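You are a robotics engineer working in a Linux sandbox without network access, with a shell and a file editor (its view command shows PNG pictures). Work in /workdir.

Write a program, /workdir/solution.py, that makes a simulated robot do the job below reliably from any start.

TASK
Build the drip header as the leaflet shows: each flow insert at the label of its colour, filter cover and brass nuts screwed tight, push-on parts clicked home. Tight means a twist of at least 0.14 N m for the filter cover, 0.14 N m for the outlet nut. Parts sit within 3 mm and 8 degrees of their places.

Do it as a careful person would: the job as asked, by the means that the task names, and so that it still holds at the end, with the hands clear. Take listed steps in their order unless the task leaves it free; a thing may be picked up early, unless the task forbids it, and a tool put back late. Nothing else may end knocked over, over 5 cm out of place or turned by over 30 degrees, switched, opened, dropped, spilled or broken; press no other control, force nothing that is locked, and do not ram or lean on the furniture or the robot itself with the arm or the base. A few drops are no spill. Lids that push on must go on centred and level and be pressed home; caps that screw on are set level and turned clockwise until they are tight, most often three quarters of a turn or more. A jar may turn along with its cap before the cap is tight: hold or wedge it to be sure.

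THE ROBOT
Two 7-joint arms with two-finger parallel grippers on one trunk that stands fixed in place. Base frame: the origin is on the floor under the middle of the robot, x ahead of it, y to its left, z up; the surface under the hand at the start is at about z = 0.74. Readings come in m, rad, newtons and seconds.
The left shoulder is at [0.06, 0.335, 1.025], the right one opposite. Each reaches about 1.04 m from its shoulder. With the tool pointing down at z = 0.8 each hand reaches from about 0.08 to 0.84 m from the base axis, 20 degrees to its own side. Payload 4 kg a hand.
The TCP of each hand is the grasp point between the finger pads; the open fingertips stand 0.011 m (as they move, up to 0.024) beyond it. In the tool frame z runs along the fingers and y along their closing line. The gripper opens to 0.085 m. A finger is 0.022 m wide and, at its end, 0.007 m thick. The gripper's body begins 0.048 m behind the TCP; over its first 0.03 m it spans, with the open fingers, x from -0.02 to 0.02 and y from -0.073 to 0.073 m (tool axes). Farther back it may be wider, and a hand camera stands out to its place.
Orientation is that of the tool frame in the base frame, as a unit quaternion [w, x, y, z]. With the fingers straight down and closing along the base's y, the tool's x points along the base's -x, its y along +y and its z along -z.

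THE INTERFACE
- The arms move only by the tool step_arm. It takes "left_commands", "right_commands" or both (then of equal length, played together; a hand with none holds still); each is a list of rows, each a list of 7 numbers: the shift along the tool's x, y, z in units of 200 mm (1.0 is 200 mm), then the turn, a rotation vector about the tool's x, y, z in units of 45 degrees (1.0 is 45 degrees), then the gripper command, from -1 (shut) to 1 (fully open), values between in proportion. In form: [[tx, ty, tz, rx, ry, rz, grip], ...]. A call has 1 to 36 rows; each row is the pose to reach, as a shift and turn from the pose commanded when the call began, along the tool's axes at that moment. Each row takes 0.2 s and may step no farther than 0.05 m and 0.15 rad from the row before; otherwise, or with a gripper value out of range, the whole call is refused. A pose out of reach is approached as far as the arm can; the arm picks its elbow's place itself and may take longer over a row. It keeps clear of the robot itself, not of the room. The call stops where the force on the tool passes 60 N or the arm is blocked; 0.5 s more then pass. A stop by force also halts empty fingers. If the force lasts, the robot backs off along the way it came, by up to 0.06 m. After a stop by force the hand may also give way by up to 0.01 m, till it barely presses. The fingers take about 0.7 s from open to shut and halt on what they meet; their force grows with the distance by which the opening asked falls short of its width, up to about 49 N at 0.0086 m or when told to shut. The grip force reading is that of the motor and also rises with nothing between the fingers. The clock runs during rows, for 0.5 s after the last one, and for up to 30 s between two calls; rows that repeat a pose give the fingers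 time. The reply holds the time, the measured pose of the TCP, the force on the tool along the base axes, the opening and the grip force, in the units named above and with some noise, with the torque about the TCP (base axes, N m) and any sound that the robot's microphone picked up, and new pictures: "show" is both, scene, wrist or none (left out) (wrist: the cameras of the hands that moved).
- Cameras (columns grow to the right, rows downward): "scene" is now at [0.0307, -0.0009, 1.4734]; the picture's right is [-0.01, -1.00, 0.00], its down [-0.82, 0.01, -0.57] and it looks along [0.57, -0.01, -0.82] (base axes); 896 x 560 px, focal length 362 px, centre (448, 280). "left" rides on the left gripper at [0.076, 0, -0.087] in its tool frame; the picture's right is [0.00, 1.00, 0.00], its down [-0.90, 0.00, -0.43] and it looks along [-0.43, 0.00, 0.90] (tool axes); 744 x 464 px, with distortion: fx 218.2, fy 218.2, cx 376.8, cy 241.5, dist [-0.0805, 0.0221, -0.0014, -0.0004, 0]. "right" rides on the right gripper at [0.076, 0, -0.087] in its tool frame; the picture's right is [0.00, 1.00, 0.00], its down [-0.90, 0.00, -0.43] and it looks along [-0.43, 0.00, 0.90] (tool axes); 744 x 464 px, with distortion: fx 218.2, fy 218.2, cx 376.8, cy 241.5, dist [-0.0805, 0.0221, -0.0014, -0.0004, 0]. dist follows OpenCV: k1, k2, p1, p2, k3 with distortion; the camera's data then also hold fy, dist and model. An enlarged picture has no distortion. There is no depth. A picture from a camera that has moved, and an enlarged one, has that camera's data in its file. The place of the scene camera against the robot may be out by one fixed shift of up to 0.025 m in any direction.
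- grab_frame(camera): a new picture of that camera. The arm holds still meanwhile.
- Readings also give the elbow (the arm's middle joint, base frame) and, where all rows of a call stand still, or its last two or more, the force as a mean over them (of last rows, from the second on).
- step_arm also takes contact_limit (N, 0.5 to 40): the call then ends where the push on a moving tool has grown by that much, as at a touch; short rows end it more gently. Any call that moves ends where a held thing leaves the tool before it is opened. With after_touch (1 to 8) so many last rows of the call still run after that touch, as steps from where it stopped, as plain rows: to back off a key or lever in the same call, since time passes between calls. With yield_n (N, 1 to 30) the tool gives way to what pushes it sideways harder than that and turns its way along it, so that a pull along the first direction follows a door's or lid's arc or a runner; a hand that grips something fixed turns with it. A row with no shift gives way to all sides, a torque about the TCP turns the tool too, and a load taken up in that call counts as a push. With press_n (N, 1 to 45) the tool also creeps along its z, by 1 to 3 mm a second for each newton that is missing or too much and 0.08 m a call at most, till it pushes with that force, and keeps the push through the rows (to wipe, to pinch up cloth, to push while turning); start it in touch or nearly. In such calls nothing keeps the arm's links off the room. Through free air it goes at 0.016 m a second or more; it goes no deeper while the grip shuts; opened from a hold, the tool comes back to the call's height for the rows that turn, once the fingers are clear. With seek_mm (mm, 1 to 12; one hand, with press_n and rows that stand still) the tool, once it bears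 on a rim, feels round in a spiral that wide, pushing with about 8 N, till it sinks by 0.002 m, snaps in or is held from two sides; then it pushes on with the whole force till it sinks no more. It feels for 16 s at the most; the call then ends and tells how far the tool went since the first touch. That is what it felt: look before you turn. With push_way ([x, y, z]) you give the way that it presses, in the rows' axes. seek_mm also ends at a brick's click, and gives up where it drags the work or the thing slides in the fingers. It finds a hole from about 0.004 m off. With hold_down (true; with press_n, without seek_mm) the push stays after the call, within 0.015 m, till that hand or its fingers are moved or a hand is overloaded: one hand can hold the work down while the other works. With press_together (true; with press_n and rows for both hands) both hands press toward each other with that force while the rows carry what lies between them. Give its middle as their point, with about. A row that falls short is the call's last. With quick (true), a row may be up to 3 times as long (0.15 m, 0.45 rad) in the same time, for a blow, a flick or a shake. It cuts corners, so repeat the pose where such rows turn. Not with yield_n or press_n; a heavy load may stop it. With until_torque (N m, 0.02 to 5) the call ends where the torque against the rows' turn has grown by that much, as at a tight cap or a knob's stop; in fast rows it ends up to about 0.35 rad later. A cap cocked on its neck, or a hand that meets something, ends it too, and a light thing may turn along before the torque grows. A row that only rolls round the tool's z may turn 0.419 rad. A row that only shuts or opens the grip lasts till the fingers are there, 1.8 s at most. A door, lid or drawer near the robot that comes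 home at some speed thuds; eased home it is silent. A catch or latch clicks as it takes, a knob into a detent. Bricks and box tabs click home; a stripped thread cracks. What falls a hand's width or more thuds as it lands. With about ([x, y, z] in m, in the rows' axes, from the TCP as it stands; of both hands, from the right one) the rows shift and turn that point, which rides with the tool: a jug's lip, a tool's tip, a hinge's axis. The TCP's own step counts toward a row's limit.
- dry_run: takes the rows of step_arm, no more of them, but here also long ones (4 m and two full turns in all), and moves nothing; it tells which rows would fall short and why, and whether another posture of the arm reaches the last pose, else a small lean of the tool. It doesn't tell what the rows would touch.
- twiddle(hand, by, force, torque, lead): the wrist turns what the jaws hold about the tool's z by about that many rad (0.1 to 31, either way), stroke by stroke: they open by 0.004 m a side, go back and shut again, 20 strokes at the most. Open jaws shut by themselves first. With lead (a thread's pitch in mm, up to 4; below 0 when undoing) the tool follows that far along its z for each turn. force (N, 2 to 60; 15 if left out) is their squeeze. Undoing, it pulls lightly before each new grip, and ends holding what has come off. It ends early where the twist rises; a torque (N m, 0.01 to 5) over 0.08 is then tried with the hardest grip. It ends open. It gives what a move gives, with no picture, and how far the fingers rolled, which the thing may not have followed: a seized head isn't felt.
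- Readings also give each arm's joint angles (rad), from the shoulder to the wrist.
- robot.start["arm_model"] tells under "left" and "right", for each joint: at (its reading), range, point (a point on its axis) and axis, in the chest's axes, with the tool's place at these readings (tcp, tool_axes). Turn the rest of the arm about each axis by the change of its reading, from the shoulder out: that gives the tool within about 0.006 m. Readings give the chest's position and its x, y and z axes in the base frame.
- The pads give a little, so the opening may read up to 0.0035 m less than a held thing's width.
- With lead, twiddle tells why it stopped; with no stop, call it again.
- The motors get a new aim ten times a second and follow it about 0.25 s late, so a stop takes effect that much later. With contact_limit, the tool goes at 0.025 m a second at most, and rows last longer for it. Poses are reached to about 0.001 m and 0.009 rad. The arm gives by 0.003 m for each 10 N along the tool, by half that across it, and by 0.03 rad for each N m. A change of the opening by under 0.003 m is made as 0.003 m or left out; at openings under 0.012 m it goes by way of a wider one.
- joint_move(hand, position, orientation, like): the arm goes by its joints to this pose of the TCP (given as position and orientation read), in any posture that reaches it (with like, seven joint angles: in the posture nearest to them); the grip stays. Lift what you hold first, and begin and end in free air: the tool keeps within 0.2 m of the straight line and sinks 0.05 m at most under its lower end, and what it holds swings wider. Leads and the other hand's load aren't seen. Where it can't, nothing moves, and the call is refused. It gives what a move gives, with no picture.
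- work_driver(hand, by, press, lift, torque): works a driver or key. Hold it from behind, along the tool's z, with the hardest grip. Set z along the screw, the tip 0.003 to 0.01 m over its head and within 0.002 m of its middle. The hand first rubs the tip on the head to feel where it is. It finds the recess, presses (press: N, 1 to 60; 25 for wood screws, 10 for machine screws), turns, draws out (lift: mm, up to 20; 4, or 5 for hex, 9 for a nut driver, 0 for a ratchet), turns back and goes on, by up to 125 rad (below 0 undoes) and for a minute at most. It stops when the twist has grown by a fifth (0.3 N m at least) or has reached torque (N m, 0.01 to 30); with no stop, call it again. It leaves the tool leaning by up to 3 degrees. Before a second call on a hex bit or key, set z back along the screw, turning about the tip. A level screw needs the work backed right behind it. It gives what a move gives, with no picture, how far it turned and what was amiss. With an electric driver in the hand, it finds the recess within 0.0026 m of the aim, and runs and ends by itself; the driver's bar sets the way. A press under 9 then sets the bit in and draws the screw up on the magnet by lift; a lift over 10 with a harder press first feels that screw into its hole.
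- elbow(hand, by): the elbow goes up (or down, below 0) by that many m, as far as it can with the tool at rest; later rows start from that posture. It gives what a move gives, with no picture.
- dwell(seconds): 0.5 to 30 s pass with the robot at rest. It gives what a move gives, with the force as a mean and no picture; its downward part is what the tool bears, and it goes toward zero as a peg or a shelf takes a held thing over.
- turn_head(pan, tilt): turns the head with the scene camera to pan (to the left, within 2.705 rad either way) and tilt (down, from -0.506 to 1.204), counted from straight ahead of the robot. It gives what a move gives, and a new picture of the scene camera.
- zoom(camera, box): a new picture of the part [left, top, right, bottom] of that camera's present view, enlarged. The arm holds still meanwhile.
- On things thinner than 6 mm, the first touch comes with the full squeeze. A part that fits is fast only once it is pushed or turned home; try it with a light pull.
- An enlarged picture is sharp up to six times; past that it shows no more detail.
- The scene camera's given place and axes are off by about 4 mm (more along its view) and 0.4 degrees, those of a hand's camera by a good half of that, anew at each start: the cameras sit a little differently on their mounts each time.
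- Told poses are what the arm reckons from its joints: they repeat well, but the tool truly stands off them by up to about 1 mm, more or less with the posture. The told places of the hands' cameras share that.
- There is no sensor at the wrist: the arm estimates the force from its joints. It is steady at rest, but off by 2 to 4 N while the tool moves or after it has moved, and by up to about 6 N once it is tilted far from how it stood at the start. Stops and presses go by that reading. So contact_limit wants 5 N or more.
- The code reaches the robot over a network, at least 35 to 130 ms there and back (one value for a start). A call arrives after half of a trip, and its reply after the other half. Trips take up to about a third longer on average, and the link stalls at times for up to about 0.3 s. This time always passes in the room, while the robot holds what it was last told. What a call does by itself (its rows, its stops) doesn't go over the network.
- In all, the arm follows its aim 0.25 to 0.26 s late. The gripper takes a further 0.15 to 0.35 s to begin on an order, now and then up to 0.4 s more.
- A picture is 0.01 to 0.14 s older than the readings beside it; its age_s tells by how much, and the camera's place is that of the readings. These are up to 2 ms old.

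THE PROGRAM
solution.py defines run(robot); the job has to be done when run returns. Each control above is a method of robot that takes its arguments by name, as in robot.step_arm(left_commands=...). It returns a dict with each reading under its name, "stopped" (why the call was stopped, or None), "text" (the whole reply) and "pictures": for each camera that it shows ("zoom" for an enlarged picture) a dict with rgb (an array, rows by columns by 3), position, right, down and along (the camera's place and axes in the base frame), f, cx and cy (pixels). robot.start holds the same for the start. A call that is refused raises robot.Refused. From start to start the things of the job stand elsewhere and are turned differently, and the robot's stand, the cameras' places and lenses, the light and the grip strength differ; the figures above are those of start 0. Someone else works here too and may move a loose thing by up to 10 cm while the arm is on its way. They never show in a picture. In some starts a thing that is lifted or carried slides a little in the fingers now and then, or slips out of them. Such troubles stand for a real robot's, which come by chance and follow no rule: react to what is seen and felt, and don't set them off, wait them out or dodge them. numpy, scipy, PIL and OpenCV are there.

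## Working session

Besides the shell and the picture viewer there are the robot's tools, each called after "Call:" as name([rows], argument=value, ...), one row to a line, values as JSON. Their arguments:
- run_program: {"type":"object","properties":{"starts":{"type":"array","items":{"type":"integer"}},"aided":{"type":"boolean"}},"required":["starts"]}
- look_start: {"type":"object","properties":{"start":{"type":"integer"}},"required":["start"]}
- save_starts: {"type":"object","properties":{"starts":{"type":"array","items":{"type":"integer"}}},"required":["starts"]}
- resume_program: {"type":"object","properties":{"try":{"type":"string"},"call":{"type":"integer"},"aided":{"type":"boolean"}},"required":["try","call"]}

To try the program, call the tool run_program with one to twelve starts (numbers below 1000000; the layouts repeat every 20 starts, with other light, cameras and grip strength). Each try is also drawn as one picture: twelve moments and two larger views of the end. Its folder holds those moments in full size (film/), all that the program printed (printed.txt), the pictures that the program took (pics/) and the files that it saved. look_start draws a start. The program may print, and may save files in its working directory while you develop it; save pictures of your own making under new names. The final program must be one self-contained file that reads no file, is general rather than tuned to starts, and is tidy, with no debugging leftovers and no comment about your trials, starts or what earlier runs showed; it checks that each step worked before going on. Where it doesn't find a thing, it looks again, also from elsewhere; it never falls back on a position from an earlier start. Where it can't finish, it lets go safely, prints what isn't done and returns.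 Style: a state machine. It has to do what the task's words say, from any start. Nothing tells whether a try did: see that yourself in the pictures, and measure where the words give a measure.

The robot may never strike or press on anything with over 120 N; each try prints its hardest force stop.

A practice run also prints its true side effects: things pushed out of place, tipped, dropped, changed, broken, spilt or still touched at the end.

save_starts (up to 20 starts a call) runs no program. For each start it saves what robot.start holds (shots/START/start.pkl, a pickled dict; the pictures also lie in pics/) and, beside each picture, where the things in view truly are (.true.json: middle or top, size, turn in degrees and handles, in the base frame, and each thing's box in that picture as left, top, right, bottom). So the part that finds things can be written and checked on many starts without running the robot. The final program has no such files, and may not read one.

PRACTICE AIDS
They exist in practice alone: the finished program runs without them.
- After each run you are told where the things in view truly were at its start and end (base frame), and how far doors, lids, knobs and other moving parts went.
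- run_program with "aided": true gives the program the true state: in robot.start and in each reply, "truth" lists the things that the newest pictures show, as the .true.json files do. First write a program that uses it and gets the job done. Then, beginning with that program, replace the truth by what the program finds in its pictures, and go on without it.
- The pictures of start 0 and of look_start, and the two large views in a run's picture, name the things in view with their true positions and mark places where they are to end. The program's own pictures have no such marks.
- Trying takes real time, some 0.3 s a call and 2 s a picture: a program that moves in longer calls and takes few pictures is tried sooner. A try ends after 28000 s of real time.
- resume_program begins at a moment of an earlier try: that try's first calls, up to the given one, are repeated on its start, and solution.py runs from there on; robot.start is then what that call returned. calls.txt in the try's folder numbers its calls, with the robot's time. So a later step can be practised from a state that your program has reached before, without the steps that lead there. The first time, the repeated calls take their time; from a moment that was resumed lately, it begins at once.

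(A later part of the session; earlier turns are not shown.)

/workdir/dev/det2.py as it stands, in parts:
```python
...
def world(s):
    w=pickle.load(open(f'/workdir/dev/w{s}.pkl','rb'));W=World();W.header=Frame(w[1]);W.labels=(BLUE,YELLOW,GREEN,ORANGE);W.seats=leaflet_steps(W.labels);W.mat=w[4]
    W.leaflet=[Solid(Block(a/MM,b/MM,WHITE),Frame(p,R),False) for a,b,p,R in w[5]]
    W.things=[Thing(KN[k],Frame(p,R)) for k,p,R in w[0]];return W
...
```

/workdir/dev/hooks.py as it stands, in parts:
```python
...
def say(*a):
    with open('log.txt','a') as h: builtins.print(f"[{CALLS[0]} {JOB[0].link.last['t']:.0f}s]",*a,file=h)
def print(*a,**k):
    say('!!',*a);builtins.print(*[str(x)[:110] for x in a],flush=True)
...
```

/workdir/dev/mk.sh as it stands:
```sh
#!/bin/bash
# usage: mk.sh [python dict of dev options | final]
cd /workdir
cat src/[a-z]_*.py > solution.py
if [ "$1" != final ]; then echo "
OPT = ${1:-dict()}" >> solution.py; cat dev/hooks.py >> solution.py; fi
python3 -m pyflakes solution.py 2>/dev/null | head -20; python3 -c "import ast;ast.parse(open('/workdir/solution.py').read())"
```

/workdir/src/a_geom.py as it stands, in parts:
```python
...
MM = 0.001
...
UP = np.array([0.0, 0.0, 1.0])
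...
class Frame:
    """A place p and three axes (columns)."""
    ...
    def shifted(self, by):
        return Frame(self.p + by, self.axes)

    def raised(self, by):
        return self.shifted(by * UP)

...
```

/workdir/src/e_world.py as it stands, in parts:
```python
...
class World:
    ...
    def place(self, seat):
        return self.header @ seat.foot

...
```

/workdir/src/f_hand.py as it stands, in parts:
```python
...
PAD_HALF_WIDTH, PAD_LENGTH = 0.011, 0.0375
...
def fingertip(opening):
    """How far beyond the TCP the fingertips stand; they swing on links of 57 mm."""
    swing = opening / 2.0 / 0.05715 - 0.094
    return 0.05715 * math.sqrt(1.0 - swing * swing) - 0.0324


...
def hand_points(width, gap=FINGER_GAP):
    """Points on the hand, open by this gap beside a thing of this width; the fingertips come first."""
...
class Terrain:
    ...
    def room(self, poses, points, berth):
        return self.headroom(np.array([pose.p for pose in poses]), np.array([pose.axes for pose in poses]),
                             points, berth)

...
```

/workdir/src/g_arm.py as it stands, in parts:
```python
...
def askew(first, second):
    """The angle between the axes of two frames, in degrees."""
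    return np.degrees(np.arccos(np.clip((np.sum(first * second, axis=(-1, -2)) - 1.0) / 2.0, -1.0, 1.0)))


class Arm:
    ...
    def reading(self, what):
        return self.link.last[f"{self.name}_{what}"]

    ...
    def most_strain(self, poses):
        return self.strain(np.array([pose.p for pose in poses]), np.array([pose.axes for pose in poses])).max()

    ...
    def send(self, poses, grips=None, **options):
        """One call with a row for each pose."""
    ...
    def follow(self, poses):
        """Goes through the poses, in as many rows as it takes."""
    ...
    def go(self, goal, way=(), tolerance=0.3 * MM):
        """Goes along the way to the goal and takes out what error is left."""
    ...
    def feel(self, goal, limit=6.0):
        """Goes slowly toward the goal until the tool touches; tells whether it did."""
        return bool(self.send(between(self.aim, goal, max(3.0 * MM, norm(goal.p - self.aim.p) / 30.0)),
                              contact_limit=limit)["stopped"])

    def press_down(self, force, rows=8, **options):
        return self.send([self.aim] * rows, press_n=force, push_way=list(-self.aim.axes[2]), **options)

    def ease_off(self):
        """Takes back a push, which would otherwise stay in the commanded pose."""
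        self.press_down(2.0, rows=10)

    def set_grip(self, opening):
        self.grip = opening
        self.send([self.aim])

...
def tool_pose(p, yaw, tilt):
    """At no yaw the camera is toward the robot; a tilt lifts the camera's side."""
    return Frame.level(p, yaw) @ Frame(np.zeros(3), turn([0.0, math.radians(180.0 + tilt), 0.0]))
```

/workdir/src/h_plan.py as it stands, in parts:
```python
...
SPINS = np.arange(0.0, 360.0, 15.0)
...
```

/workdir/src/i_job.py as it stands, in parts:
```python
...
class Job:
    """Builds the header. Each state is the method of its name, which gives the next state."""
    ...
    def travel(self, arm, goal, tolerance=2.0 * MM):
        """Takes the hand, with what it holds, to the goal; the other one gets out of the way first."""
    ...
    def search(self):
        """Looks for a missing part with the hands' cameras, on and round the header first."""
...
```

Call:
run_program(starts=[0,2,3,5,8,12,13,14,15,16,17,18], aided=true)

```text
start 0: the program ran to its end; ended at 1894 s after 989 calls; force stops 0; side effects: none; picture: runs/018_start0/film.png
truly, at the start (base frame, m): filter screen middle [0.664, 0.255, 0.773], turned -122.0 degrees; pressure cartridge middle [0.47, 0.168, 0.758], turned 96.0 degrees; blue flow insert middle [0.568, 0.079, 0.756], turned 79.0 degrees; yellow flow insert middle [0.519, 0.197, 0.756], turned -106.0 degrees; green flow insert middle [0.559, -0.029, 0.756], turned -41.0 degrees; orange flow insert middle [0.404, 0.02, 0.756], turned 162.0 degrees; filter cover middle [0.438, 0.377, 0.763], turned -8.0 degrees; cartridge cap middle [0.675, 0.44, 0.757], turned -65.0 degrees; pressure gauge middle [0.379, 0.215, 0.76], turned 136.0 degrees; air vent middle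 [0.457, 0.248, 0.751], turned 131.0 degrees; valve handwheel middle [0.439, 0.088, 0.748], turned -2.0 degrees; valve handwheel middle [0.729, -0.304, 0.748], turned 3.0 degrees; valve handwheel middle [0.713, -0.231, 0.748], turned -169.0 degrees; valve handwheel middle [0.416, -0.101, 0.748], turned 69.0 degrees; outlet nut middle [0.515, -0.116, 0.754], turned -11.0 degrees; outlet nut middle [0.35, -0.102, 0.754], turned -9.0 degrees
truly, at the end (base frame, m): filter screen middle [0.722, 0.12, 0.825], turned -17.0 degrees; pressure cartridge middle [0.722, 0.06, 0.808], turned -113.0 degrees; blue flow insert middle [0.624, 0.025, 0.8], turned 109.0 degrees; yellow flow insert middle [0.624, -0.035, 0.8], turned -35.0 degrees; green flow insert middle [0.624, -0.095, 0.8], turned -86.0 degrees; orange flow insert middle [0.624, -0.155, 0.8], turned 117.0 degrees; filter cover middle [0.722, 0.12, 0.828], turned -21.0 degrees; cartridge cap middle [0.722, 0.06, 0.811], turned -175.0 degrees; pressure gauge middle [0.722, -0.065, 0.809], turned 15.0 degrees; air vent middle [0.722, -0.185, 0.811], turned 90.0 degrees; valve handwheel middle [0.676, 0.025, 0.796], turned 102.0 degrees; valve handwheel middle [0.676, -0.035, 0.796], turned -132.0 degrees; valve handwheel middle [0.676, -0.155, 0.796], turned -153.0 degrees; valve handwheel middle [0.676, -0.095, 0.796], turned 159.0 degrees; outlet nut middle [0.624, 0.025, 0.812], turned -168.0 degrees; outlet nut middle [0.624, -0.095, 0.812], turned -11.0 degrees
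The drip header is built.
END real 1371 cpu 132 troubles 0

start 2: the program ran to its end; ended at 1883 s after 1002 calls; force stops 0; side effects: none; picture: runs/018_start2/film.png
truly, at the start (base frame, m): filter screen middle [0.487, 0.328, 0.773], turned 162.0 degrees; pressure cartridge middle [0.586, 0.281, 0.758], turned -62.0 degrees; blue flow insert middle [0.528, 0.128, 0.762], turned -90.0 degrees; yellow flow insert middle [0.485, 0.199, 0.756], turned -93.0 degrees; green flow insert middle [0.564, -0.056, 0.756], turned -74.0 degrees; orange flow insert middle [0.569, 0.183, 0.756], turned 107.0 degrees; filter cover middle [0.421, 0.401, 0.763], turned 45.0 degrees; cartridge cap middle [0.403, 0.181, 0.757], turned -97.0 degrees; pressure gauge middle [0.599, 0.387, 0.755], turned -72.0 degrees; air vent middle [0.454, 0.238, 0.752], turned -75.0 degrees; valve handwheel middle [0.561, -0.142, 0.748], turned 63.0 degrees; valve handwheel middle [0.474, 0.055, 0.748], turned -56.0 degrees; valve handwheel middle [0.422, -0.058, 0.748], turned 0.0 degrees; valve handwheel middle [0.508, -0.313, 0.748], turned 177.0 degrees; outlet nut middle [0.511, -0.014, 0.754], turned 139.0 degrees; outlet nut middle [0.654, -0.248, 0.754], turned 85.0 degrees
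truly, at the end (base frame, m): filter screen middle [0.722, 0.17, 0.825], turned -93.0 degrees; pressure cartridge middle [0.722, 0.11, 0.808], turned 164.0 degrees; blue flow insert middle [0.623, 0.075, 0.8], turned 15.0 degrees; yellow flow insert middle [0.624, 0.014, 0.8], turned -78.0 degrees; green flow insert middle [0.624, -0.045, 0.8], turned -89.0 degrees; orange flow insert middle [0.624, -0.105, 0.8], turned 122.0 degrees; filter cover middle [0.722, 0.17, 0.828], turned 150.0 degrees; cartridge cap middle [0.722, 0.11, 0.811], turned -180.0 degrees; pressure gauge middle [0.722, -0.015, 0.809], turned -45.0 degrees; air vent middle [0.722, -0.135, 0.811], turned 76.0 degrees; valve handwheel middle [0.676, 0.075, 0.796], turned 94.0 degrees; valve handwheel middle [0.676, 0.015, 0.796], turned -175.0 degrees; valve handwheel middle [0.676, -0.105, 0.796], turned -15.0 degrees; valve handwheel middle [0.676, -0.045, 0.796], turned 135.0 degrees; outlet nut middle [0.624, 0.075, 0.812], turned -125.0 degrees; outlet nut middle [0.624, -0.105, 0.812], turned -160.0 degrees
The drip header is built.
END real 1407 cpu 133 troubles 0

start 3: the program ran to its end; ended at 1719 s after 899 calls; force stops 0; side effects: none; picture: runs/018_start3/film.png
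truly, at the start (base frame, m): filter screen middle [0.393, 0.222, 0.773], turned -132.0 degrees; pressure cartridge middle [0.417, -0.014, 0.758], turned -87.0 degrees; blue flow insert middle [0.456, 0.092, 0.756], turned -40.0 degrees; yellow flow insert middle [0.485, 0.295, 0.756], turned -84.0 degrees; green flow insert middle [0.376, 0.05, 0.756], turned -170.0 degrees; orange flow insert middle [0.462, 0.215, 0.756], turned -108.0 degrees; filter cover middle [0.313, 0.221, 0.763], turned 76.0 degrees; cartridge cap middle [0.661, 0.254, 0.757], turned -158.0 degrees; pressure gauge middle [0.693, 0.329, 0.76], turned -20.0 degrees; air vent middle [0.406, 0.355, 0.751], turned 162.0 degrees; valve handwheel middle [0.471, -0.138, 0.748], turned -74.0 degrees; valve handwheel middle [0.548, -0.081, 0.748], turned -63.0 degrees; valve handwheel middle [0.675, -0.198, 0.748], turned 68.0 degrees; valve handwheel middle [0.349, -0.087, 0.748], turned 84.0 degrees; outlet nut middle [0.494, -0.015, 0.754], turned 48.0 degrees; outlet nut middle [0.532, -0.146, 0.768], turned -104.0 degrees
truly, at the end (base frame, m): filter screen middle [0.722, 0.17, 0.825], turned -27.0 degrees; pressure cartridge middle [0.722, 0.11, 0.808], turned 168.0 degrees; blue flow insert middle [0.624, 0.075, 0.8], turned 65.0 degrees; yellow flow insert middle [0.624, 0.015, 0.8], turned -84.0 degrees; green flow insert middle [0.624, -0.045, 0.8], turned 175.0 degrees; orange flow insert middle [0.624, -0.106, 0.8], turned -78.0 degrees; filter cover middle [0.722, 0.17, 0.828], turned 156.0 degrees; cartridge cap middle [0.722, 0.11, 0.811], turned 160.0 degrees; pressure gauge middle [0.722, -0.015, 0.809], turned 23.0 degrees; air vent middle [0.722, -0.135, 0.811], turned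 119.0 degrees; valve handwheel middle [0.676, 0.015, 0.796], turned -179.0 degrees; valve handwheel middle [0.676, 0.075, 0.796], turned 116.0 degrees; valve handwheel middle [0.676, -0.045, 0.796], turned 23.0 degrees; valve handwheel middle [0.676, -0.105, 0.796], turned 83.0 degrees; outlet nut middle [0.624, -0.045, 0.812], turned 62.0 degrees; outlet nut middle [0.624, 0.075, 0.812], turned -89.0 degrees
The drip header is built.
END real 1261 cpu 102 troubles 0

start 5: the program ran to its end; ended at 1969 s after 1009 calls; force stops 0; side effects: none; picture: runs/018_start5/film.png
truly, at the start (base frame, m): filter screen middle [0.694, 0.366, 0.773], turned 156.0 degrees; pressure cartridge middle [0.507, 0.438, 0.758], turned -58.0 degrees; blue flow insert middle [0.492, 0.17, 0.762], turned -110.0 degrees; yellow flow insert middle [0.642, 0.341, 0.756], turned 42.0 degrees; green flow insert middle [0.526, 0.063, 0.756], turned -158.0 degrees; orange flow insert middle [0.506, 0.212, 0.762], turned -110.0 degrees; filter cover middle [0.405, 0.442, 0.763], turned -84.0 degrees; cartridge cap middle [0.496, -0.005, 0.757], turned 141.0 degrees; pressure gauge middle [0.353, 0.137, 0.76], turned -117.0 degrees; air vent middle [0.581, 0.521, 0.751], turned 131.0 degrees; valve handwheel middle [0.688, -0.168, 0.748], turned -86.0 degrees; valve handwheel middle [0.305, -0.073, 0.748], turned -155.0 degrees; valve handwheel middle [0.312, -0.285, 0.748], turned -167.0 degrees; valve handwheel middle [0.459, -0.241, 0.748], turned 81.0 degrees; outlet nut middle [0.429, 0.015, 0.768], turned -62.0 degrees; outlet nut middle [0.58, -0.204, 0.754], turned -102.0 degrees
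truly, at the end (base frame, m): filter screen middle [0.722, 0.22, 0.825], turned 107.0 degrees; pressure cartridge middle [0.722, 0.159, 0.808], turned -74.0 degrees; blue flow insert middle [0.625, 0.125, 0.8], turned -170.0 degrees; yellow flow insert middle [0.624, 0.065, 0.8], turned 28.0 degrees; green flow insert middle [0.624, 0.005, 0.8], turned -157.0 degrees; orange flow insert middle [0.624, -0.055, 0.8], turned -125.0 degrees; filter cover middle [0.722, 0.22, 0.828], turned 89.0 degrees; cartridge cap middle [0.722, 0.16, 0.811], turned 151.0 degrees; pressure gauge middle [0.722, 0.035, 0.809], turned 130.0 degrees; air vent middle [0.722, -0.085, 0.811], turned 106.0 degrees; valve handwheel middle [0.676, 0.005, 0.796], turned -147.0 degrees; valve handwheel middle [0.676, 0.065, 0.796], turned -111.0 degrees; valve handwheel middle [0.676, -0.055, 0.796], turned 120.0 degrees; valve handwheel middle [0.676, 0.125, 0.796], turned -114.0 degrees; outlet nut middle [0.624, 0.125, 0.812], turned 172.0 degrees; outlet nut middle [0.624, -0.055, 0.812], turned 62.0 degrees
GRASP: the filter cover is not in the fingers as it should be
The drip header is built.
END real 1498 cpu 159 troubles 1

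start 8: the program ran to its end; ended at 2179 s after 1129 calls; force stops 0; side effects: none; picture: runs/018_start8/film.png
truly, at the start (base frame, m): filter screen middle [0.491, 0.251, 0.773], turned -103.0 degrees; pressure cartridge middle [0.598, -0.133, 0.758], turned -118.0 degrees; blue flow insert middle [0.618, 0.127, 0.756], turned -175.0 degrees; yellow flow insert middle [0.474, 0.202, 0.756], turned 97.0 degrees; green flow insert middle [0.578, 0.084, 0.762], turned -90.0 degrees; orange flow insert middle [0.658, 0.232, 0.756], turned 14.0 degrees; filter cover middle [0.383, 0.239, 0.763], turned 177.0 degrees; cartridge cap middle [0.385, 0.016, 0.757], turned -156.0 degrees; pressure gauge middle [0.469, 0.135, 0.76], turned -148.0 degrees; air vent middle [0.613, 0.453, 0.751], turned -146.0 degrees; valve handwheel middle [0.532, -0.132, 0.748], turned 15.0 degrees; valve handwheel middle [0.59, -0.412, 0.748], turned 70.0 degrees; valve handwheel middle [0.375, -0.071, 0.748], turned 37.0 degrees; valve handwheel middle [0.482, -0.313, 0.748], turned -141.0 degrees; outlet nut middle [0.54, -0.057, 0.754], turned -106.0 degrees; outlet nut middle [0.641, -0.193, 0.754], turned 162.0 degrees
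truly, at the end (base frame, m): filter screen middle [0.772, 0.17, 0.825], turned -72.0 degrees; pressure cartridge middle [0.772, 0.11, 0.808], turned -59.0 degrees; blue flow insert middle [0.674, 0.074, 0.8], turned -145.0 degrees; yellow flow insert middle [0.674, 0.015, 0.8], turned 81.0 degrees; green flow insert middle [0.675, -0.045, 0.8], turned -135.0 degrees; orange flow insert middle [0.674, -0.105, 0.8], turned 44.0 degrees; filter cover middle [0.772, 0.17, 0.828], turned 134.0 degrees; cartridge cap middle [0.772, 0.11, 0.811], turned 166.0 degrees; pressure gauge middle [0.772, -0.015, 0.809], turned 107.0 degrees; air vent middle [0.772, -0.135, 0.811], turned 120.0 degrees; valve handwheel middle [0.726, 0.075, 0.796], turned 77.0 degrees; valve handwheel middle [0.726, -0.045, 0.796], turned -4.0 degrees; valve handwheel middle [0.726, 0.015, 0.796], turned 173.0 degrees; valve handwheel middle [0.726, -0.105, 0.796], turned 52.0 degrees; outlet nut middle [0.674, 0.075, 0.812], turned 30.0 degrees; outlet nut middle [0.674, -0.045, 0.812], turned -105.0 degrees
GRASP: the handwheel is not in the fingers as it should be
INSPECT: the header is not where it was
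INSPECT: the header is not where it was
INSPECT: the header is not where it was
INSPECT: the header is not where it was
INSPECT: the header is not where it was
INSPECT: the header is not where it was
INSPECT: the header is not where it was
INSPECT: the header is not where it was
Not done: pressure gauge (click home).
END real 1560 cpu 170 troubles 9

start 12: the program ran to its end; ended at 888 s after 477 calls; force stops 0; side effects: none; picture: runs/018_start12/film.png
truly, at the start (base frame, m): filter screen middle [0.56, 0.299, 0.773], turned -64.0 degrees; pressure cartridge middle [0.702, 0.381, 0.758], turned 116.0 degrees; blue flow insert middle [0.618, 0.043, 0.762], turned -92.0 degrees; yellow flow insert middle [0.791, 0.226, 0.756], turned 67.0 degrees; green flow insert middle [0.658, -0.123, 0.756], turned -103.0 degrees; orange flow insert middle [0.672, 0.103, 0.756], turned 51.0 degrees; filter cover middle [0.414, 0.169, 0.763], turned 132.0 degrees; cartridge cap middle [0.443, 0.074, 0.757], turned 145.0 degrees; pressure gauge middle [0.47, -0.032, 0.76], turned -121.0 degrees; air vent middle [0.718, 0.224, 0.751], turned 167.0 degrees; valve handwheel middle [0.564, -0.07, 0.748], turned 118.0 degrees; valve handwheel middle [0.536, -0.133, 0.748], turned 75.0 degrees; valve handwheel middle [0.493, -0.286, 0.748], turned -107.0 degrees; valve handwheel middle [0.417, -0.417, 0.748], turned -138.0 degrees; outlet nut middle [0.663, -0.234, 0.755], turned 139.0 degrees; outlet nut middle [0.75, -0.282, 0.754], turned 109.0 degrees
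truly, at the end (base frame, m): filter screen middle [0.822, 0.07, 0.825], turned -4.0 degrees; pressure cartridge middle [0.823, 0.01, 0.808], turned -171.0 degrees; blue flow insert middle [0.618, 0.043, 0.762], turned -92.0 degrees; yellow flow insert middle [0.791, 0.226, 0.756], turned 67.0 degrees; green flow insert middle [0.658, -0.123, 0.756], turned -103.0 degrees; orange flow insert middle [0.672, 0.103, 0.756], turned 51.0 degrees; filter cover middle [0.822, 0.07, 0.828], turned 95.0 degrees; cartridge cap middle [0.822, 0.01, 0.811], turned 115.0 degrees; pressure gauge middle [0.47, -0.032, 0.76], turned -121.0 degrees; air vent middle [0.822, -0.235, 0.813], turned 102.0 degrees; valve handwheel middle [0.564, -0.07, 0.748], turned 118.0 degrees; valve handwheel middle [0.536, -0.133, 0.748], turned 75.0 degrees; valve handwheel middle [0.493, -0.286, 0.748], turned -107.0 degrees; valve handwheel middle [0.417, -0.417, 0.748], turned -138.0 degrees; outlet nut middle [0.663, -0.234, 0.755], turned 139.0 degrees; outlet nut middle [0.75, -0.282, 0.754], turned 109.0 degrees
PRESS: the air vent did not click
PRESS: the air vent did not click
PRESS: the air vent did not click
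PRESS: the air vent did not click
PRESS: the air vent did not click
PRESS: the air vent did not click
PRESS: the air vent did not click
PRESS: the air vent did not click
Not done: air vent (click home), pressure gauge (click home), handwheel (click home), handwheel (click home), 
END real 656 cpu 73 troubles 8

start 13: the program ran to its end; ended at 1883 s after 992 calls; force stops 0; side effects: none; picture: runs/018_start13/film.png
truly, at the start (base frame, m): filter screen middle [0.402, 0.036, 0.773], turned -129.0 degrees; pressure cartridge middle [0.433, -0.025, 0.758], turned 23.0 degrees; blue flow insert middle [0.521, 0.017, 0.756], turned 143.0 degrees; yellow flow insert middle [0.569, 0.198, 0.756], turned 133.0 degrees; green flow insert middle [0.559, 0.027, 0.756], turned -160.0 degrees; orange flow insert middle [0.466, 0.049, 0.756], turned 77.0 degrees; filter cover middle [0.304, 0.107, 0.763], turned -142.0 degrees; cartridge cap middle [0.496, 0.413, 0.757], turned 157.0 degrees; pressure gauge middle [0.49, 0.3, 0.76], turned -155.0 degrees; air vent middle [0.417, 0.442, 0.751], turned -115.0 degrees; valve handwheel middle [0.536, -0.346, 0.748], turned 98.0 degrees; valve handwheel middle [0.521, -0.025, 0.748], turned -29.0 degrees; valve handwheel middle [0.31, -0.183, 0.748], turned 18.0 degrees; valve handwheel middle [0.449, -0.182, 0.748], turned 147.0 degrees; outlet nut middle [0.548, -0.124, 0.754], turned 180.0 degrees; outlet nut middle [0.49, -0.102, 0.754], turned 164.0 degrees
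truly, at the end (base frame, m): filter screen middle [0.722, 0.17, 0.825], turned -173.0 degrees; pressure cartridge middle [0.722, 0.109, 0.808], turned 8.0 degrees; blue flow insert middle [0.624, 0.075, 0.8], turned 114.0 degrees; yellow flow insert middle [0.624, 0.015, 0.8], turned -1.0 degrees; green flow insert middle [0.624, -0.046, 0.8], turned -175.0 degrees; orange flow insert middle [0.624, -0.105, 0.8], turned -89.0 degrees; filter cover middle [0.722, 0.17, 0.828], turned -148.0 degrees; cartridge cap middle [0.722, 0.11, 0.811], turned 149.0 degrees; pressure gauge middle [0.722, -0.015, 0.809], turned -91.0 degrees; air vent middle [0.722, -0.135, 0.811], turned 86.0 degrees; valve handwheel middle [0.676, -0.045, 0.796], turned 23.0 degrees; valve handwheel middle [0.676, 0.075, 0.796], turned -29.0 degrees; valve handwheel middle [0.676, -0.105, 0.796], turned 93.0 degrees; valve handwheel middle [0.676, 0.015, 0.796], turned -128.0 degrees; outlet nut middle [0.624, -0.045, 0.812], turned -164.0 degrees; outlet nut middle [0.624, 0.075, 0.812], turned 31.0 degrees
BRING: the part slipped out of the left hand
The drip header is built.
END real 1421 cpu 146 troubles 1

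start 14: the program ran to its end; ended at 1835 s after 961 calls; force stops 0; side effects: none; picture: runs/018_start14/film.png
truly, at the start (base frame, m): filter screen middle [0.376, -0.165, 0.773], turned -154.0 degrees; pressure cartridge middle [0.461, -0.094, 0.758], turned 143.0 degrees; blue flow insert middle [0.496, 0.05, 0.756], turned -99.0 degrees; yellow flow insert middle [0.659, 0.219, 0.756], turned -146.0 degrees; green flow insert middle [0.521, -0.055, 0.756], turned -164.0 degrees; orange flow insert middle [0.62, 0.2, 0.756], turned 29.0 degrees; filter cover middle [0.43, 0.344, 0.763], turned 102.0 degrees; cartridge cap middle [0.351, 0.102, 0.757], turned -94.0 degrees; pressure gauge middle [0.289, 0.196, 0.76], turned -128.0 degrees; air vent middle [0.696, 0.347, 0.752], turned 124.0 degrees; valve handwheel middle [0.444, 0.135, 0.748], turned 19.0 degrees; valve handwheel middle [0.411, -0.248, 0.748], turned 31.0 degrees; valve handwheel middle [0.446, 0.021, 0.748], turned 77.0 degrees; valve handwheel middle [0.465, -0.342, 0.748], turned 38.0 degrees; outlet nut middle [0.539, -0.156, 0.754], turned -145.0 degrees; outlet nut middle [0.546, -0.239, 0.754], turned 57.0 degrees
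truly, at the end (base frame, m): filter screen middle [0.722, 0.119, 0.825], turned -34.0 degrees; pressure cartridge middle [0.722, 0.06, 0.808], turned -51.0 degrees; blue flow insert middle [0.624, 0.024, 0.8], turned -174.0 degrees; yellow flow insert middle [0.624, -0.035, 0.8], turned -25.0 degrees; green flow insert middle [0.624, -0.095, 0.8], turned 151.0 degrees; orange flow insert middle [0.624, -0.156, 0.8], turned 44.0 degrees; filter cover middle [0.722, 0.12, 0.828], turned 135.0 degrees; cartridge cap middle [0.722, 0.06, 0.811], turned -174.0 degrees; pressure gauge middle [0.722, -0.065, 0.809], turned 127.0 degrees; air vent middle [0.722, -0.185, 0.811], turned 81.0 degrees; valve handwheel middle [0.676, -0.035, 0.796], turned -117.0 degrees; valve handwheel middle [0.676, -0.155, 0.796], turned 122.0 degrees; valve handwheel middle [0.676, 0.025, 0.796], turned -103.0 degrees; valve handwheel middle [0.676, -0.095, 0.796], turned -7.0 degrees; outlet nut middle [0.624, -0.035, 0.812], turned -151.0 degrees; outlet nut middle [0.624, -0.095, 0.812], turned -163.0 degrees
INSPECT: the pressure gauge is not at its place
The drip header is built.
END real 1330 cpu 112 troubles 1

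start 15: the program ran to its end; ended at 1946 s after 1018 calls; force stops 0; side effects: none; picture: runs/018_start15/film.png
truly, at the start (base frame, m): filter screen middle [0.476, 0.348, 0.773], turned 101.0 degrees; pressure cartridge middle [0.552, -0.048, 0.758], turned 17.0 degrees; blue flow insert middle [0.572, 0.041, 0.756], turned -12.0 degrees; yellow flow insert middle [0.572, 0.156, 0.756], turned 84.0 degrees; green flow insert middle [0.458, -0.039, 0.756], turned -116.0 degrees; orange flow insert middle [0.528, 0.122, 0.762], turned -90.0 degrees; filter cover middle [0.551, 0.402, 0.763], turned 55.0 degrees; cartridge cap middle [0.382, 0.025, 0.757], turned -16.0 degrees; pressure gauge middle [0.66, 0.268, 0.76], turned -130.0 degrees; air vent middle [0.465, 0.091, 0.751], turned 128.0 degrees; valve handwheel middle [0.547, -0.437, 0.748], turned 74.0 degrees; valve handwheel middle [0.381, -0.031, 0.748], turned -100.0 degrees; valve handwheel middle [0.45, -0.28, 0.748], turned 172.0 degrees; valve handwheel middle [0.506, -0.326, 0.748], turned 88.0 degrees; outlet nut middle [0.449, -0.107, 0.754], turned 77.0 degrees; outlet nut middle [0.47, -0.192, 0.754], turned -57.0 degrees
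truly, at the end (base frame, m): filter screen middle [0.722, 0.12, 0.825], turned 40.0 degrees; pressure cartridge middle [0.722, 0.06, 0.808], turned -103.0 degrees; blue flow insert middle [0.624, 0.025, 0.8], turned 33.0 degrees; yellow flow insert middle [0.624, -0.035, 0.8], turned 100.0 degrees; green flow insert middle [0.624, -0.096, 0.8], turned -176.0 degrees; orange flow insert middle [0.624, -0.155, 0.8], turned -151.0 degrees; filter cover middle [0.722, 0.12, 0.828], turned 120.0 degrees; cartridge cap middle [0.722, 0.06, 0.811], turned -178.0 degrees; pressure gauge middle [0.722, -0.065, 0.809], turned -107.0 degrees; air vent middle [0.722, -0.185, 0.811], turned 106.0 degrees; valve handwheel middle [0.676, -0.035, 0.796], turned -61.0 degrees; valve handwheel middle [0.676, 0.025, 0.796], turned 79.0 degrees; valve handwheel middle [0.676, -0.155, 0.796], turned -128.0 degrees; valve handwheel middle [0.676, -0.095, 0.796], turned 176.0 degrees; outlet nut middle [0.624, 0.025, 0.812], turned -150.0 degrees; outlet nut middle [0.624, -0.095, 0.812], turned 16.0 degrees
The drip header is built.
END real 1425 cpu 131 troubles 0

start 16: the program ran to its end; ended at 1945 s after 1061 calls; force stops 0; side effects: none; picture: runs/018_start16/film.png
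truly, at the start (base frame, m): filter screen middle [0.549, 0.246, 0.773], turned 84.0 degrees; pressure cartridge middle [0.744, 0.249, 0.758], turned -142.0 degrees; blue flow insert middle [0.621, 0.089, 0.756], turned 119.0 degrees; yellow flow insert middle [0.519, 0.102, 0.756], turned -108.0 degrees; green flow insert middle [0.616, 0.026, 0.756], turned 127.0 degrees; orange flow insert middle [0.51, 0.071, 0.756], turned -96.0 degrees; filter cover middle [0.498, 0.344, 0.763], turned 172.0 degrees; cartridge cap middle [0.507, 0.021, 0.757], turned -91.0 degrees; pressure gauge middle [0.707, 0.196, 0.76], turned -103.0 degrees; air vent middle [0.441, 0.186, 0.752], turned -19.0 degrees; valve handwheel middle [0.479, -0.23, 0.748], turned -136.0 degrees; valve handwheel middle [0.545, -0.135, 0.748], turned 110.0 degrees; valve handwheel middle [0.499, -0.04, 0.748], turned -34.0 degrees; valve handwheel middle [0.474, -0.292, 0.748], turned 43.0 degrees; outlet nut middle [0.602, -0.059, 0.754], turned 161.0 degrees; outlet nut middle [0.628, -0.232, 0.755], turned -178.0 degrees
truly, at the end (base frame, m): filter screen middle [0.772, 0.119, 0.825], turned 144.0 degrees; pressure cartridge middle [0.772, 0.059, 0.808], turned 157.0 degrees; blue flow insert middle [0.674, 0.025, 0.8], turned 149.0 degrees; yellow flow insert middle [0.674, -0.036, 0.8], turned -153.0 degrees; green flow insert middle [0.674, -0.095, 0.8], turned 158.0 degrees; orange flow insert middle [0.674, -0.155, 0.8], turned 173.0 degrees; filter cover middle [0.772, 0.12, 0.828], turned 120.0 degrees; cartridge cap middle [0.772, 0.06, 0.811], turned 144.0 degrees; pressure gauge middle [0.772, -0.065, 0.809], turned -147.0 degrees; air vent middle [0.772, -0.185, 0.811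], turned 74.0 degrees; valve handwheel middle [0.726, -0.095, 0.796], turned 75.0 degrees; valve handwheel middle [0.726, 0.025, 0.796], turned 21.0 degrees; valve handwheel middle [0.726, -0.035, 0.796], turned -20.0 degrees; valve handwheel middle [0.726, -0.155, 0.796], turned -108.0 degrees; outlet nut middle [0.674, -0.155, 0.812], turned 18.0 degrees; outlet nut middle [0.674, 0.025, 0.812], turned 30.0 degrees
PRESS: the air vent did not click
PRESS: the air vent did not click
The drip header is built.
END real 1439 cpu 138 troubles 2

start 17: the program ran to its end; ended at 1955 s after 992 calls; force stops 0; side effects: none; picture: runs/018_start17/film.png
truly, at the start (base frame, m): filter screen middle [0.409, 0.093, 0.773], turned 108.0 degrees; pressure cartridge middle [0.413, -0.075, 0.758], turned -165.0 degrees; blue flow insert middle [0.466, 0.064, 0.756], turned -152.0 degrees; yellow flow insert middle [0.474, 0.32, 0.756], turned 42.0 degrees; green flow insert middle [0.43, -0.006, 0.756], turned -30.0 degrees; orange flow insert middle [0.698, 0.235, 0.756], turned -68.0 degrees; filter cover middle [0.33, 0.304, 0.763], turned -125.0 degrees; cartridge cap middle [0.38, 0.222, 0.757], turned 112.0 degrees; pressure gauge middle [0.54, 0.383, 0.76], turned -134.0 degrees; air vent middle [0.71, 0.304, 0.751], turned 142.0 degrees; valve handwheel middle [0.507, 0.207, 0.748], turned 17.0 degrees; valve handwheel middle [0.522, -0.175, 0.748], turned 170.0 degrees; valve handwheel middle [0.761, -0.416, 0.748], turned -32.0 degrees; valve handwheel middle [0.498, -0.068, 0.748], turned 159.0 degrees; outlet nut middle [0.527, -0.001, 0.754], turned -162.0 degrees; outlet nut middle [0.592, -0.087, 0.754], turned -130.0 degrees
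truly, at the end (base frame, m): filter screen middle [0.772, 0.17, 0.825], turned -48.0 degrees; pressure cartridge middle [0.771, 0.11, 0.808], turned -75.0 degrees; blue flow insert middle [0.674, 0.075, 0.8], turned -47.0 degrees; yellow flow insert middle [0.674, 0.015, 0.8], turned 27.0 degrees; green flow insert middle [0.674, -0.046, 0.8], turned -75.0 degrees; orange flow insert middle [0.674, -0.105, 0.8], turned -38.0 degrees; filter cover middle [0.772, 0.17, 0.828], turned 130.0 degrees; cartridge cap middle [0.772, 0.11, 0.811], turned 121.0 degrees; pressure gauge middle [0.772, -0.015, 0.809], turned -104.0 degrees; air vent middle [0.772, -0.135, 0.811], turned 126.0 degrees; valve handwheel middle [0.726, -0.105, 0.796], turned -115.0 degrees; valve handwheel middle [0.726, 0.015, 0.796], turned -86.0 degrees; valve handwheel middle [0.726, -0.045, 0.796], turned -107.0 degrees; valve handwheel middle [0.726, 0.075, 0.796], turned -39.0 degrees; outlet nut middle [0.674, -0.045, 0.812], turned 63.0 degrees; outlet nut middle [0.674, 0.015, 0.812], turned 17.0 degrees
The drip header is built.
END real 1439 cpu 125 troubles 0

start 18: the program ran to its end; ended at 2101 s after 1076 calls; force stops 0; side effects: none; picture: runs/018_start18/film.png
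truly, at the start (base frame, m): filter screen middle [0.441, 0.013, 0.773], turned 28.0 degrees; pressure cartridge middle [0.437, -0.103, 0.758], turned 128.0 degrees; blue flow insert middle [0.443, 0.18, 0.746], turned -84.0 degrees; yellow flow insert middle [0.619, 0.25, 0.756], turned 117.0 degrees; green flow insert middle [0.497, 0.033, 0.756], turned -138.0 degrees; orange flow insert middle [0.571, 0.185, 0.756], turned -40.0 degrees; filter cover middle [0.312, 0.278, 0.763], turned -162.0 degrees; cartridge cap middle [0.741, 0.314, 0.757], turned 166.0 degrees; pressure gauge middle [0.306, 0.182, 0.76], turned -110.0 degrees; air vent middle [0.412, 0.294, 0.751], turned -161.0 degrees; valve handwheel middle [0.595, -0.355, 0.748], turned -108.0 degrees; valve handwheel middle [0.417, 0.213, 0.748], turned -145.0 degrees; valve handwheel middle [0.555, 0.054, 0.748], turned 100.0 degrees; valve handwheel middle [0.326, -0.135, 0.748], turned 153.0 degrees; outlet nut middle [0.534, -0.037, 0.754], turned -112.0 degrees; outlet nut middle [0.557, -0.144, 0.754], turned -20.0 degrees
truly, at the end (base frame, m): filter screen middle [0.723, 0.17, 0.825], turned -17.0 degrees; pressure cartridge middle [0.723, 0.11, 0.808], turned 108.0 degrees; blue flow insert middle [0.624, 0.075, 0.8], turned -134.0 degrees; yellow flow insert middle [0.623, 0.015, 0.8], turned 102.0 degrees; green flow insert middle [0.624, -0.046, 0.8], turned -137.0 degrees; orange flow insert middle [0.624, -0.105, 0.8], turned 154.0 degrees; filter cover middle [0.722, 0.17, 0.828], turned 131.0 degrees; cartridge cap middle [0.722, 0.11, 0.811], turned -180.0 degrees; pressure gauge middle [0.722, -0.015, 0.809], turned 174.0 degrees; air vent middle [0.722, -0.135, 0.811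], turned 104.0 degrees; valve handwheel middle [0.676, 0.015, 0.796], turned -47.0 degrees; valve handwheel middle [0.676, -0.045, 0.796], turned 125.0 degrees; valve handwheel middle [0.676, 0.075, 0.796], turned -35.0 degrees; valve handwheel middle [0.676, -0.105, 0.796], turned -161.0 degrees; outlet nut middle [0.624, 0.075, 0.812], turned 1.0 degrees; outlet nut middle [0.624, -0.105, 0.812], turned -103.0 degrees
INSERT: the cartridge cap did not go into its socket
The drip header is built.
END real 1568 cpu 162 troubles 1
```

```bash
cd /workdir; grep -A48 -m1 'GRASP air vent' runs/018_start12/log.txt | grep -v -E 'SURVEY|RECOVER' | cut -c1-190; echo ====; grep -A34 -m1 'GRASP air vent' runs/018_start16/log.txt | grep -v -E 'SURVEY|RECOVER'| cut -c1-190
```

```text
[262 495s] GRASP air vent left lean 85  looks 1 (0.729,0.250,0.772) q227 t-30 r-9 s0.88 -> (0.812,-0.219,0.841) q112 t55 r0 s0.92 seat 
[280 521s]   held #21 [0.28 0.56 0.  ] -0.5deg f0.65 w25.5 
[280 521s]   seat [-0.6  -0.02 -0.03] 0.91
[285 527s]   touch True 0.51
[296 554s]   top [ 0.84 -0.15  0.56] 20.0
[297 556s]   press 25.0 [ 2.94  0.45 -0.24] []
[298 558s]   press 36.0 [ 3.14  0.25 -0.34] []
[299 561s]   press 45.0 [ 4.34 -0.05  0.26] []
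[301 565s] !! PRESS: the air vent did not click
[306 572s]   update #22 16 -> 16
[310 586s]   top [0.94 0.15 0.66] 20.0
[311 588s]   press 25.0 [ 2.74  0.55 -0.24] []
[312 590s]   press 36.0 [ 2.84  0.55 -0.34] []
[313 593s]   press 45.0 [3.94 0.55 0.66] []
[315 597s] !! PRESS: the air vent did not click
[320 603s]   update #23 16 -> 16
[322 615s]   update #24 16 -> 16
[322 615s] GRASP air vent right lean 0  looks 1 (0.815,-0.239,0.847) q211 t20 r0 s0.56 -> (0.815,-0.239,0.847) q211 t20 r0 s0.56 seat 
[337 632s]   held #25 [0.22 0.47 0.  ] -0.4deg f0.52 w25.2 
[337 632s]   seat [-0.32 -0.24  0.01] 0.77
[342 639s]   touch True -0.27
[351 651s]   top [ 0.73 -0.25  0.36] 20.0
[352 653s]   press 25.0 [ 2.93  0.15 -0.24] []
[353 655s]   press 36.0 [ 3.03  0.05 -0.24] []
[354 658s]   press 45.0 [4.33 0.45 0.86] []
[356 662s] !! PRESS: the air vent did not click
[363 671s]   update #26 16 -> 16
[370 689s]   top [0.24 0.65 0.26] 20.0
[371 691s]   press 25.0 [ 2.24  1.35 -0.14] []
[372 693s]   press 36.0 [ 2.34  1.25 -0.24] []
[373 696s]   press 45.0 [3.34 1.15 0.66] []
[375 699s] !! PRESS: the air vent did not click
[382 708s]   update #27 16 -> 16
[389 726s]   top [0.04 0.65 0.36] 20.0
[390 728s]   press 25.0 [ 2.04  0.85 -0.14] []
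[391 730s]   press 36.0 [ 2.24  0.85 -0.14] []
[392 733s]   press 45.0 [3.34 1.15 0.26] []
[394 737s] !! PRESS: the air vent did not click
[401 746s]   update #28 16 -> 16
====
[248 464s] GRASP air vent left lean 85  looks 1 (0.420,0.172,0.772) q136 t-30 r-9 s0.91 -> (0.768,-0.168,0.838) q89 t55 r0 s0.83 seat 
[266 489s]   held #19 [-0.87  0.16  0.  ] -0.3deg f0.64 w25.9 
[266 489s]   seat [-0.16  0.04  0.05] 0.83
[271 495s]   touch True 1.15
[282 520s]   top [-0.17 -0.29  0.36] 10.0
[283 522s]   press 25.0 [ 1.83  0.31 -0.24] []
[284 524s]   press 36.0 [ 2.03  0.21 -0.24] []
[285 527s]   press 45.0 [3.53 0.21 0.46] []
[287 531s] !! PRESS: the air vent did not click
[292 537s]   update #20 16 -> 16
[298 554s]   top [0.13 0.51 0.26] 10.0
[299 556s]   press 25.0 [ 1.43  1.11 -0.04] []
[300 558s]   press 36.0 [ 1.73  1.31 -0.14] []
[301 560s]   press 45.0 [ 1.93  1.21 -0.14] []
[303 564s] !! PRESS: the air vent did not click
[308 570s]   update #21 16 -> 16
[310 583s]   update #22 16 -> 16
[310 583s] GRASP air vent right lean 0  looks 1 (0.770,-0.189,0.849) q233 t10 r0 s0.66 -> (0.769,-0.188,0.849) q201 t10 r0 s0.41 seat 
[322 599s]   held #23 [0.01 0.82 0.  ] 0.3deg f0.53 w25.1 
[322 599s]   seat [ 0.05 -0.19 -0.19] 0.83
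[327 605s]   touch True 0.73
[336 616s]   top [0.12 0.31 0.46] 10.0
[337 619s]   press 25.0 [ 2.32  1.11 -0.44] []
[338 621s]   heard snap
[338 621s]   press 36.0 [ 1.62  0.81 -1.04] ['snap']
[342 629s]   seat [-0.12 -0.41  0.23] 0.6
[342 629s]   inspect #24 dz -0.3 f1.00
[344 636s]   update #25 15 -> 15
[344 636s] GRASP pressure gauge right lean 0  looks 1 (0.698,0.193,0.785) q138 t30 r0 s0.83 -> (0.764,-0.061,0.834) q104 t30 r0 s0.61 seat 
[362 659s]   held #26 [-0.76  0.04  0.  ] -0.7deg f0.61 w42.1 
[362 659s]   seat [ 0.44 -0.31  0.16] 0.87
```

```bash
cd /workdir && python3 - <<'E'
import glob,re,collections
R=collections.defaultdict(list)
for f in sorted(glob.glob('runs/01[78]*/log.txt')):
    cur=None;row=collections.defaultdict(list)
    for l in open(f):
        m=re.search(r'GRASP (.*?) (left|right) ',l)
        if m: cur=m[1].split()[-1]
        m=re.search(r'top \[.*\] (\S+)',l)
        if m: tilt=float(m[1])
        m=re.search(r"press (\d+).0 \[.*\] \['",l)
        if m: row[cur].append(f'{m[1]}/{tilt:.0f}')
    print(f[5:-8],dict(row))
E
```

```text
017_start1 {'cap': ['25/0'], 'vent': ['25/0'], 'gauge': ['25/20'], 'handwheel': ['36/0', '36/0', '45/0', '25/0']}
017_start10 {'cap': ['36/0'], 'vent': ['25/0'], 'gauge': ['36/20'], 'handwheel': ['36/0', '25/0', '36/0', '36/0']}
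017_start11 {'cap': ['36/10'], 'vent': ['25/0'], 'gauge': ['36/20'], 'handwheel': ['36/0', '36/0', '25/0', '25/0']}
017_start4 {'cap': ['25/20'], 'vent': ['36/10'], 'gauge': ['25/10'], 'handwheel': ['36/10', '25/10', '36/0', '36/0']}
017_start6 {'cap': ['36/10'], 'vent': ['45/30'], 'gauge': ['36/20'], 'handwheel': ['25/10', '25/10', '25/10', '25/0']}
017_start7 {'cap': ['25/10'], 'vent': ['25/0'], 'gauge': ['36/20'], 'handwheel': ['36/0', '36/0', '45/0', '25/0']}
017_start8 {'cap': ['25/30'], 'vent': ['36/10'], 'gauge': ['25/20'], 'handwheel': ['25/10', '36/10', '36/10', '25/0']}
017_start9 {'cap': ['25/20'], 'vent': ['25/0'], 'gauge': ['36/20'], 'handwheel': ['36/0', '36/0', '36/0', '36/0']}
018_start0 {'cap': ['25/20'], 'vent': ['36/0'], 'gauge': ['36/10'], 'handwheel': ['25/0', '25/0', '25/0', '36/0']}
018_start12 {'cap': ['25/30']}
018_start13 {'cap': ['36/0'], 'vent': ['36/0'], 'gauge': ['25/20'], 'handwheel': ['36/0', '36/0', '36/0', '25/0']}
018_start14 {'cap': ['25/20'], 'vent': ['25/0'], 'gauge': ['25/20'], 'handwheel': ['36/0', '25/0', '25/0', '36/0']}
018_start15 {'cap': ['36/20'], 'vent': ['25/0'], 'gauge': ['25/20'], 'handwheel': ['36/0', '25/0', '25/0', '45/0']}
018_start16 {'cap': ['25/20'], 'vent': ['36/10'], 'gauge': ['36/20'], 'handwheel': ['45/20', '25/10', '36/10', '25/0']}
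018_start17 {'cap': ['25/10'], 'vent': ['45/30'], 'gauge': ['36/20'], 'handwheel': ['25/10', '36/10', '25/10', '36/10']}
018_start18 {'cap': ['25/20'], 'vent': ['25/0'], 'gauge': ['36/20'], 'handwheel': ['25/0', '36/10', '25/10', '36/0']}
018_start2 {'cap': ['25/20'], 'vent': ['36/0'], 'gauge': ['25/20'], 'handwheel': ['25/0', '36/0', '36/0', '36/0']}
018_start3 {'cap': ['25/10'], 'vent': ['25/0'], 'gauge': ['25/20'], 'handwheel': ['36/0', '25/0', '25/0', '36/0']}
018_start5 {'cap': ['25/0'], 'vent': ['25/20'], 'gauge': ['25/10'], 'handwheel': ['25/0', '25/0', '36/0', '25/0']}
018_start8 {'cap': ['25/30'], 'vent': ['36/10'], 'gauge': ['25/20'], 'handwheel': ['25/10', '36/10', '25/10', '25/0']}
```

```bash
cd /workdir && ls runs/018_start12 | grep -E '^s0(28|29|30)'; cat > dev/exp5.py <<'E'
def press(self):
        seat, terrain = self.seat, self.terrain()
        top = self.world.place(seat).p + seat.kind.height * UP
        choices = []
        for arm, yaw, tilt in itertools.product(self.arms, SPINS, (0, 10, 20, 30, 40, -10, -20)):
            axes = tool_pose(top, yaw, tilt).axes
            pose = Frame(top - axes @ [-np.sign(tilt) * PAD_HALF_WIDTH, 0.0, fingertip(0.0)], axes)
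            if (arm.most_strain([pose, pose.raised(0.04)]) < 1.0
                    and terrain.room([pose.raised(0.004)], hand_points(0.0, 0.0), 6)[0] > 0.0):
                choices.append((abs(tilt) + askew(axes, arm.pose.axes) / 20.0 + 25.0 * arm.parked, arm, pose))
        _, arm, pose = min(choices, key=lambda choice: choice[0])
        arm.grip = 0.0
        self.travel(arm, pose.raised(0.025))
        arm.set_grip(0.0)
        arm.go(pose.raised(0.012))
        def show(t): say(t,(arm.pose.p - pose.p) / MM,'rot',np.degrees(Rotation.from_matrix(arm.pose.axes@pose.axes.T).as_rotvec()),arm.reading('force'),arm.reading('torque'),self.link.sounds)
        say(arm.name,pose.z);show('free')
        arm.feel(pose.raised(-0.012), 7.0);show('touch')
        arm.press_down(8.);show(8);f0=np.array(arm.reading('force'));p0=arm.pose.p
        for force in (25.0, 36.0,45.,45.):
            arm.press_down(force);show(force)
        say(self.link.last['text'][:900])
        for k in range(8):
            if self.link.sounds: break
            arm.send([arm.aim.shifted(np.array([-1*MM,0,0]))]*6,press_n=42.,push_way=list(-arm.aim.axes[2]));show(f'back{k+1}')
        arm.ease_off();show('ease')
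        arm.follow([pose.raised(0.015), pose.raised(0.04)])
        return None
Job.press=press
E
dev/mk.sh "dict(resume='/workdir/runs/018_start12/'+[f for f in __import__('os').listdir('/workdir/runs/018_start12') if f.endswith('press.pkl') and f.startswith('s028')][0],exp='/workdir/dev/exp5.py')"
```

```text
s0287_press.pkl
s0301_recover.pkl
s0306_plan.pkl
s0306_press.pkl
```

Call:
resume_program(try="runs/018_start12", call=287)

```text
start 12: the program ran to its end; ended at 584 s after 23 calls; force stops 0; side effects: none; picture: runs/019_start12/film.png
truly, at the start (base frame, m): filter screen middle [0.56, 0.299, 0.773], turned -64.0 degrees; pressure cartridge middle [0.702, 0.381, 0.758], turned 116.0 degrees; blue flow insert middle [0.618, 0.043, 0.762], turned -92.0 degrees; yellow flow insert middle [0.791, 0.226, 0.756], turned 67.0 degrees; green flow insert middle [0.658, -0.123, 0.756], turned -103.0 degrees; orange flow insert middle [0.672, 0.103, 0.756], turned 51.0 degrees; filter cover middle [0.414, 0.169, 0.763], turned 132.0 degrees; cartridge cap middle [0.443, 0.074, 0.757], turned 145.0 degrees; pressure gauge middle [0.47, -0.032, 0.76], turned -121.0 degrees; air vent middle [0.718, 0.224, 0.751], turned 167.0 degrees; valve handwheel middle [0.564, -0.07, 0.748], turned 118.0 degrees; valve handwheel middle [0.536, -0.133, 0.748], turned 75.0 degrees; valve handwheel middle [0.493, -0.286, 0.748], turned -107.0 degrees; valve handwheel middle [0.417, -0.417, 0.748], turned -138.0 degrees; outlet nut middle [0.663, -0.234, 0.755], turned 139.0 degrees; outlet nut middle [0.75, -0.282, 0.754], turned 109.0 degrees
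truly, at the end (base frame, m): filter screen middle [0.822, 0.07, 0.825], turned -4.0 degrees; pressure cartridge middle [0.823, 0.01, 0.808], turned -171.0 degrees; blue flow insert middle [0.618, 0.043, 0.762], turned -92.0 degrees; yellow flow insert middle [0.791, 0.226, 0.756], turned 67.0 degrees; green flow insert middle [0.658, -0.123, 0.756], turned -103.0 degrees; orange flow insert middle [0.672, 0.103, 0.756], turned 51.0 degrees; filter cover middle [0.822, 0.07, 0.828], turned 95.0 degrees; cartridge cap middle [0.822, 0.01, 0.811], turned 115.0 degrees; pressure gauge middle [0.47, -0.032, 0.76], turned -121.0 degrees; air vent middle [0.822, -0.235, 0.811], turned 107.0 degrees; valve handwheel middle [0.564, -0.07, 0.748], turned 118.0 degrees; valve handwheel middle [0.536, -0.133, 0.748], turned 75.0 degrees; valve handwheel middle [0.493, -0.286, 0.748], turned -107.0 degrees; valve handwheel middle [0.417, -0.417, 0.748], turned -138.0 degrees; outlet nut middle [0.663, -0.234, 0.755], turned 139.0 degrees; outlet nut middle [0.75, -0.282, 0.754], turned 109.0 degrees
END real 48 cpu 1 troubles 0
```

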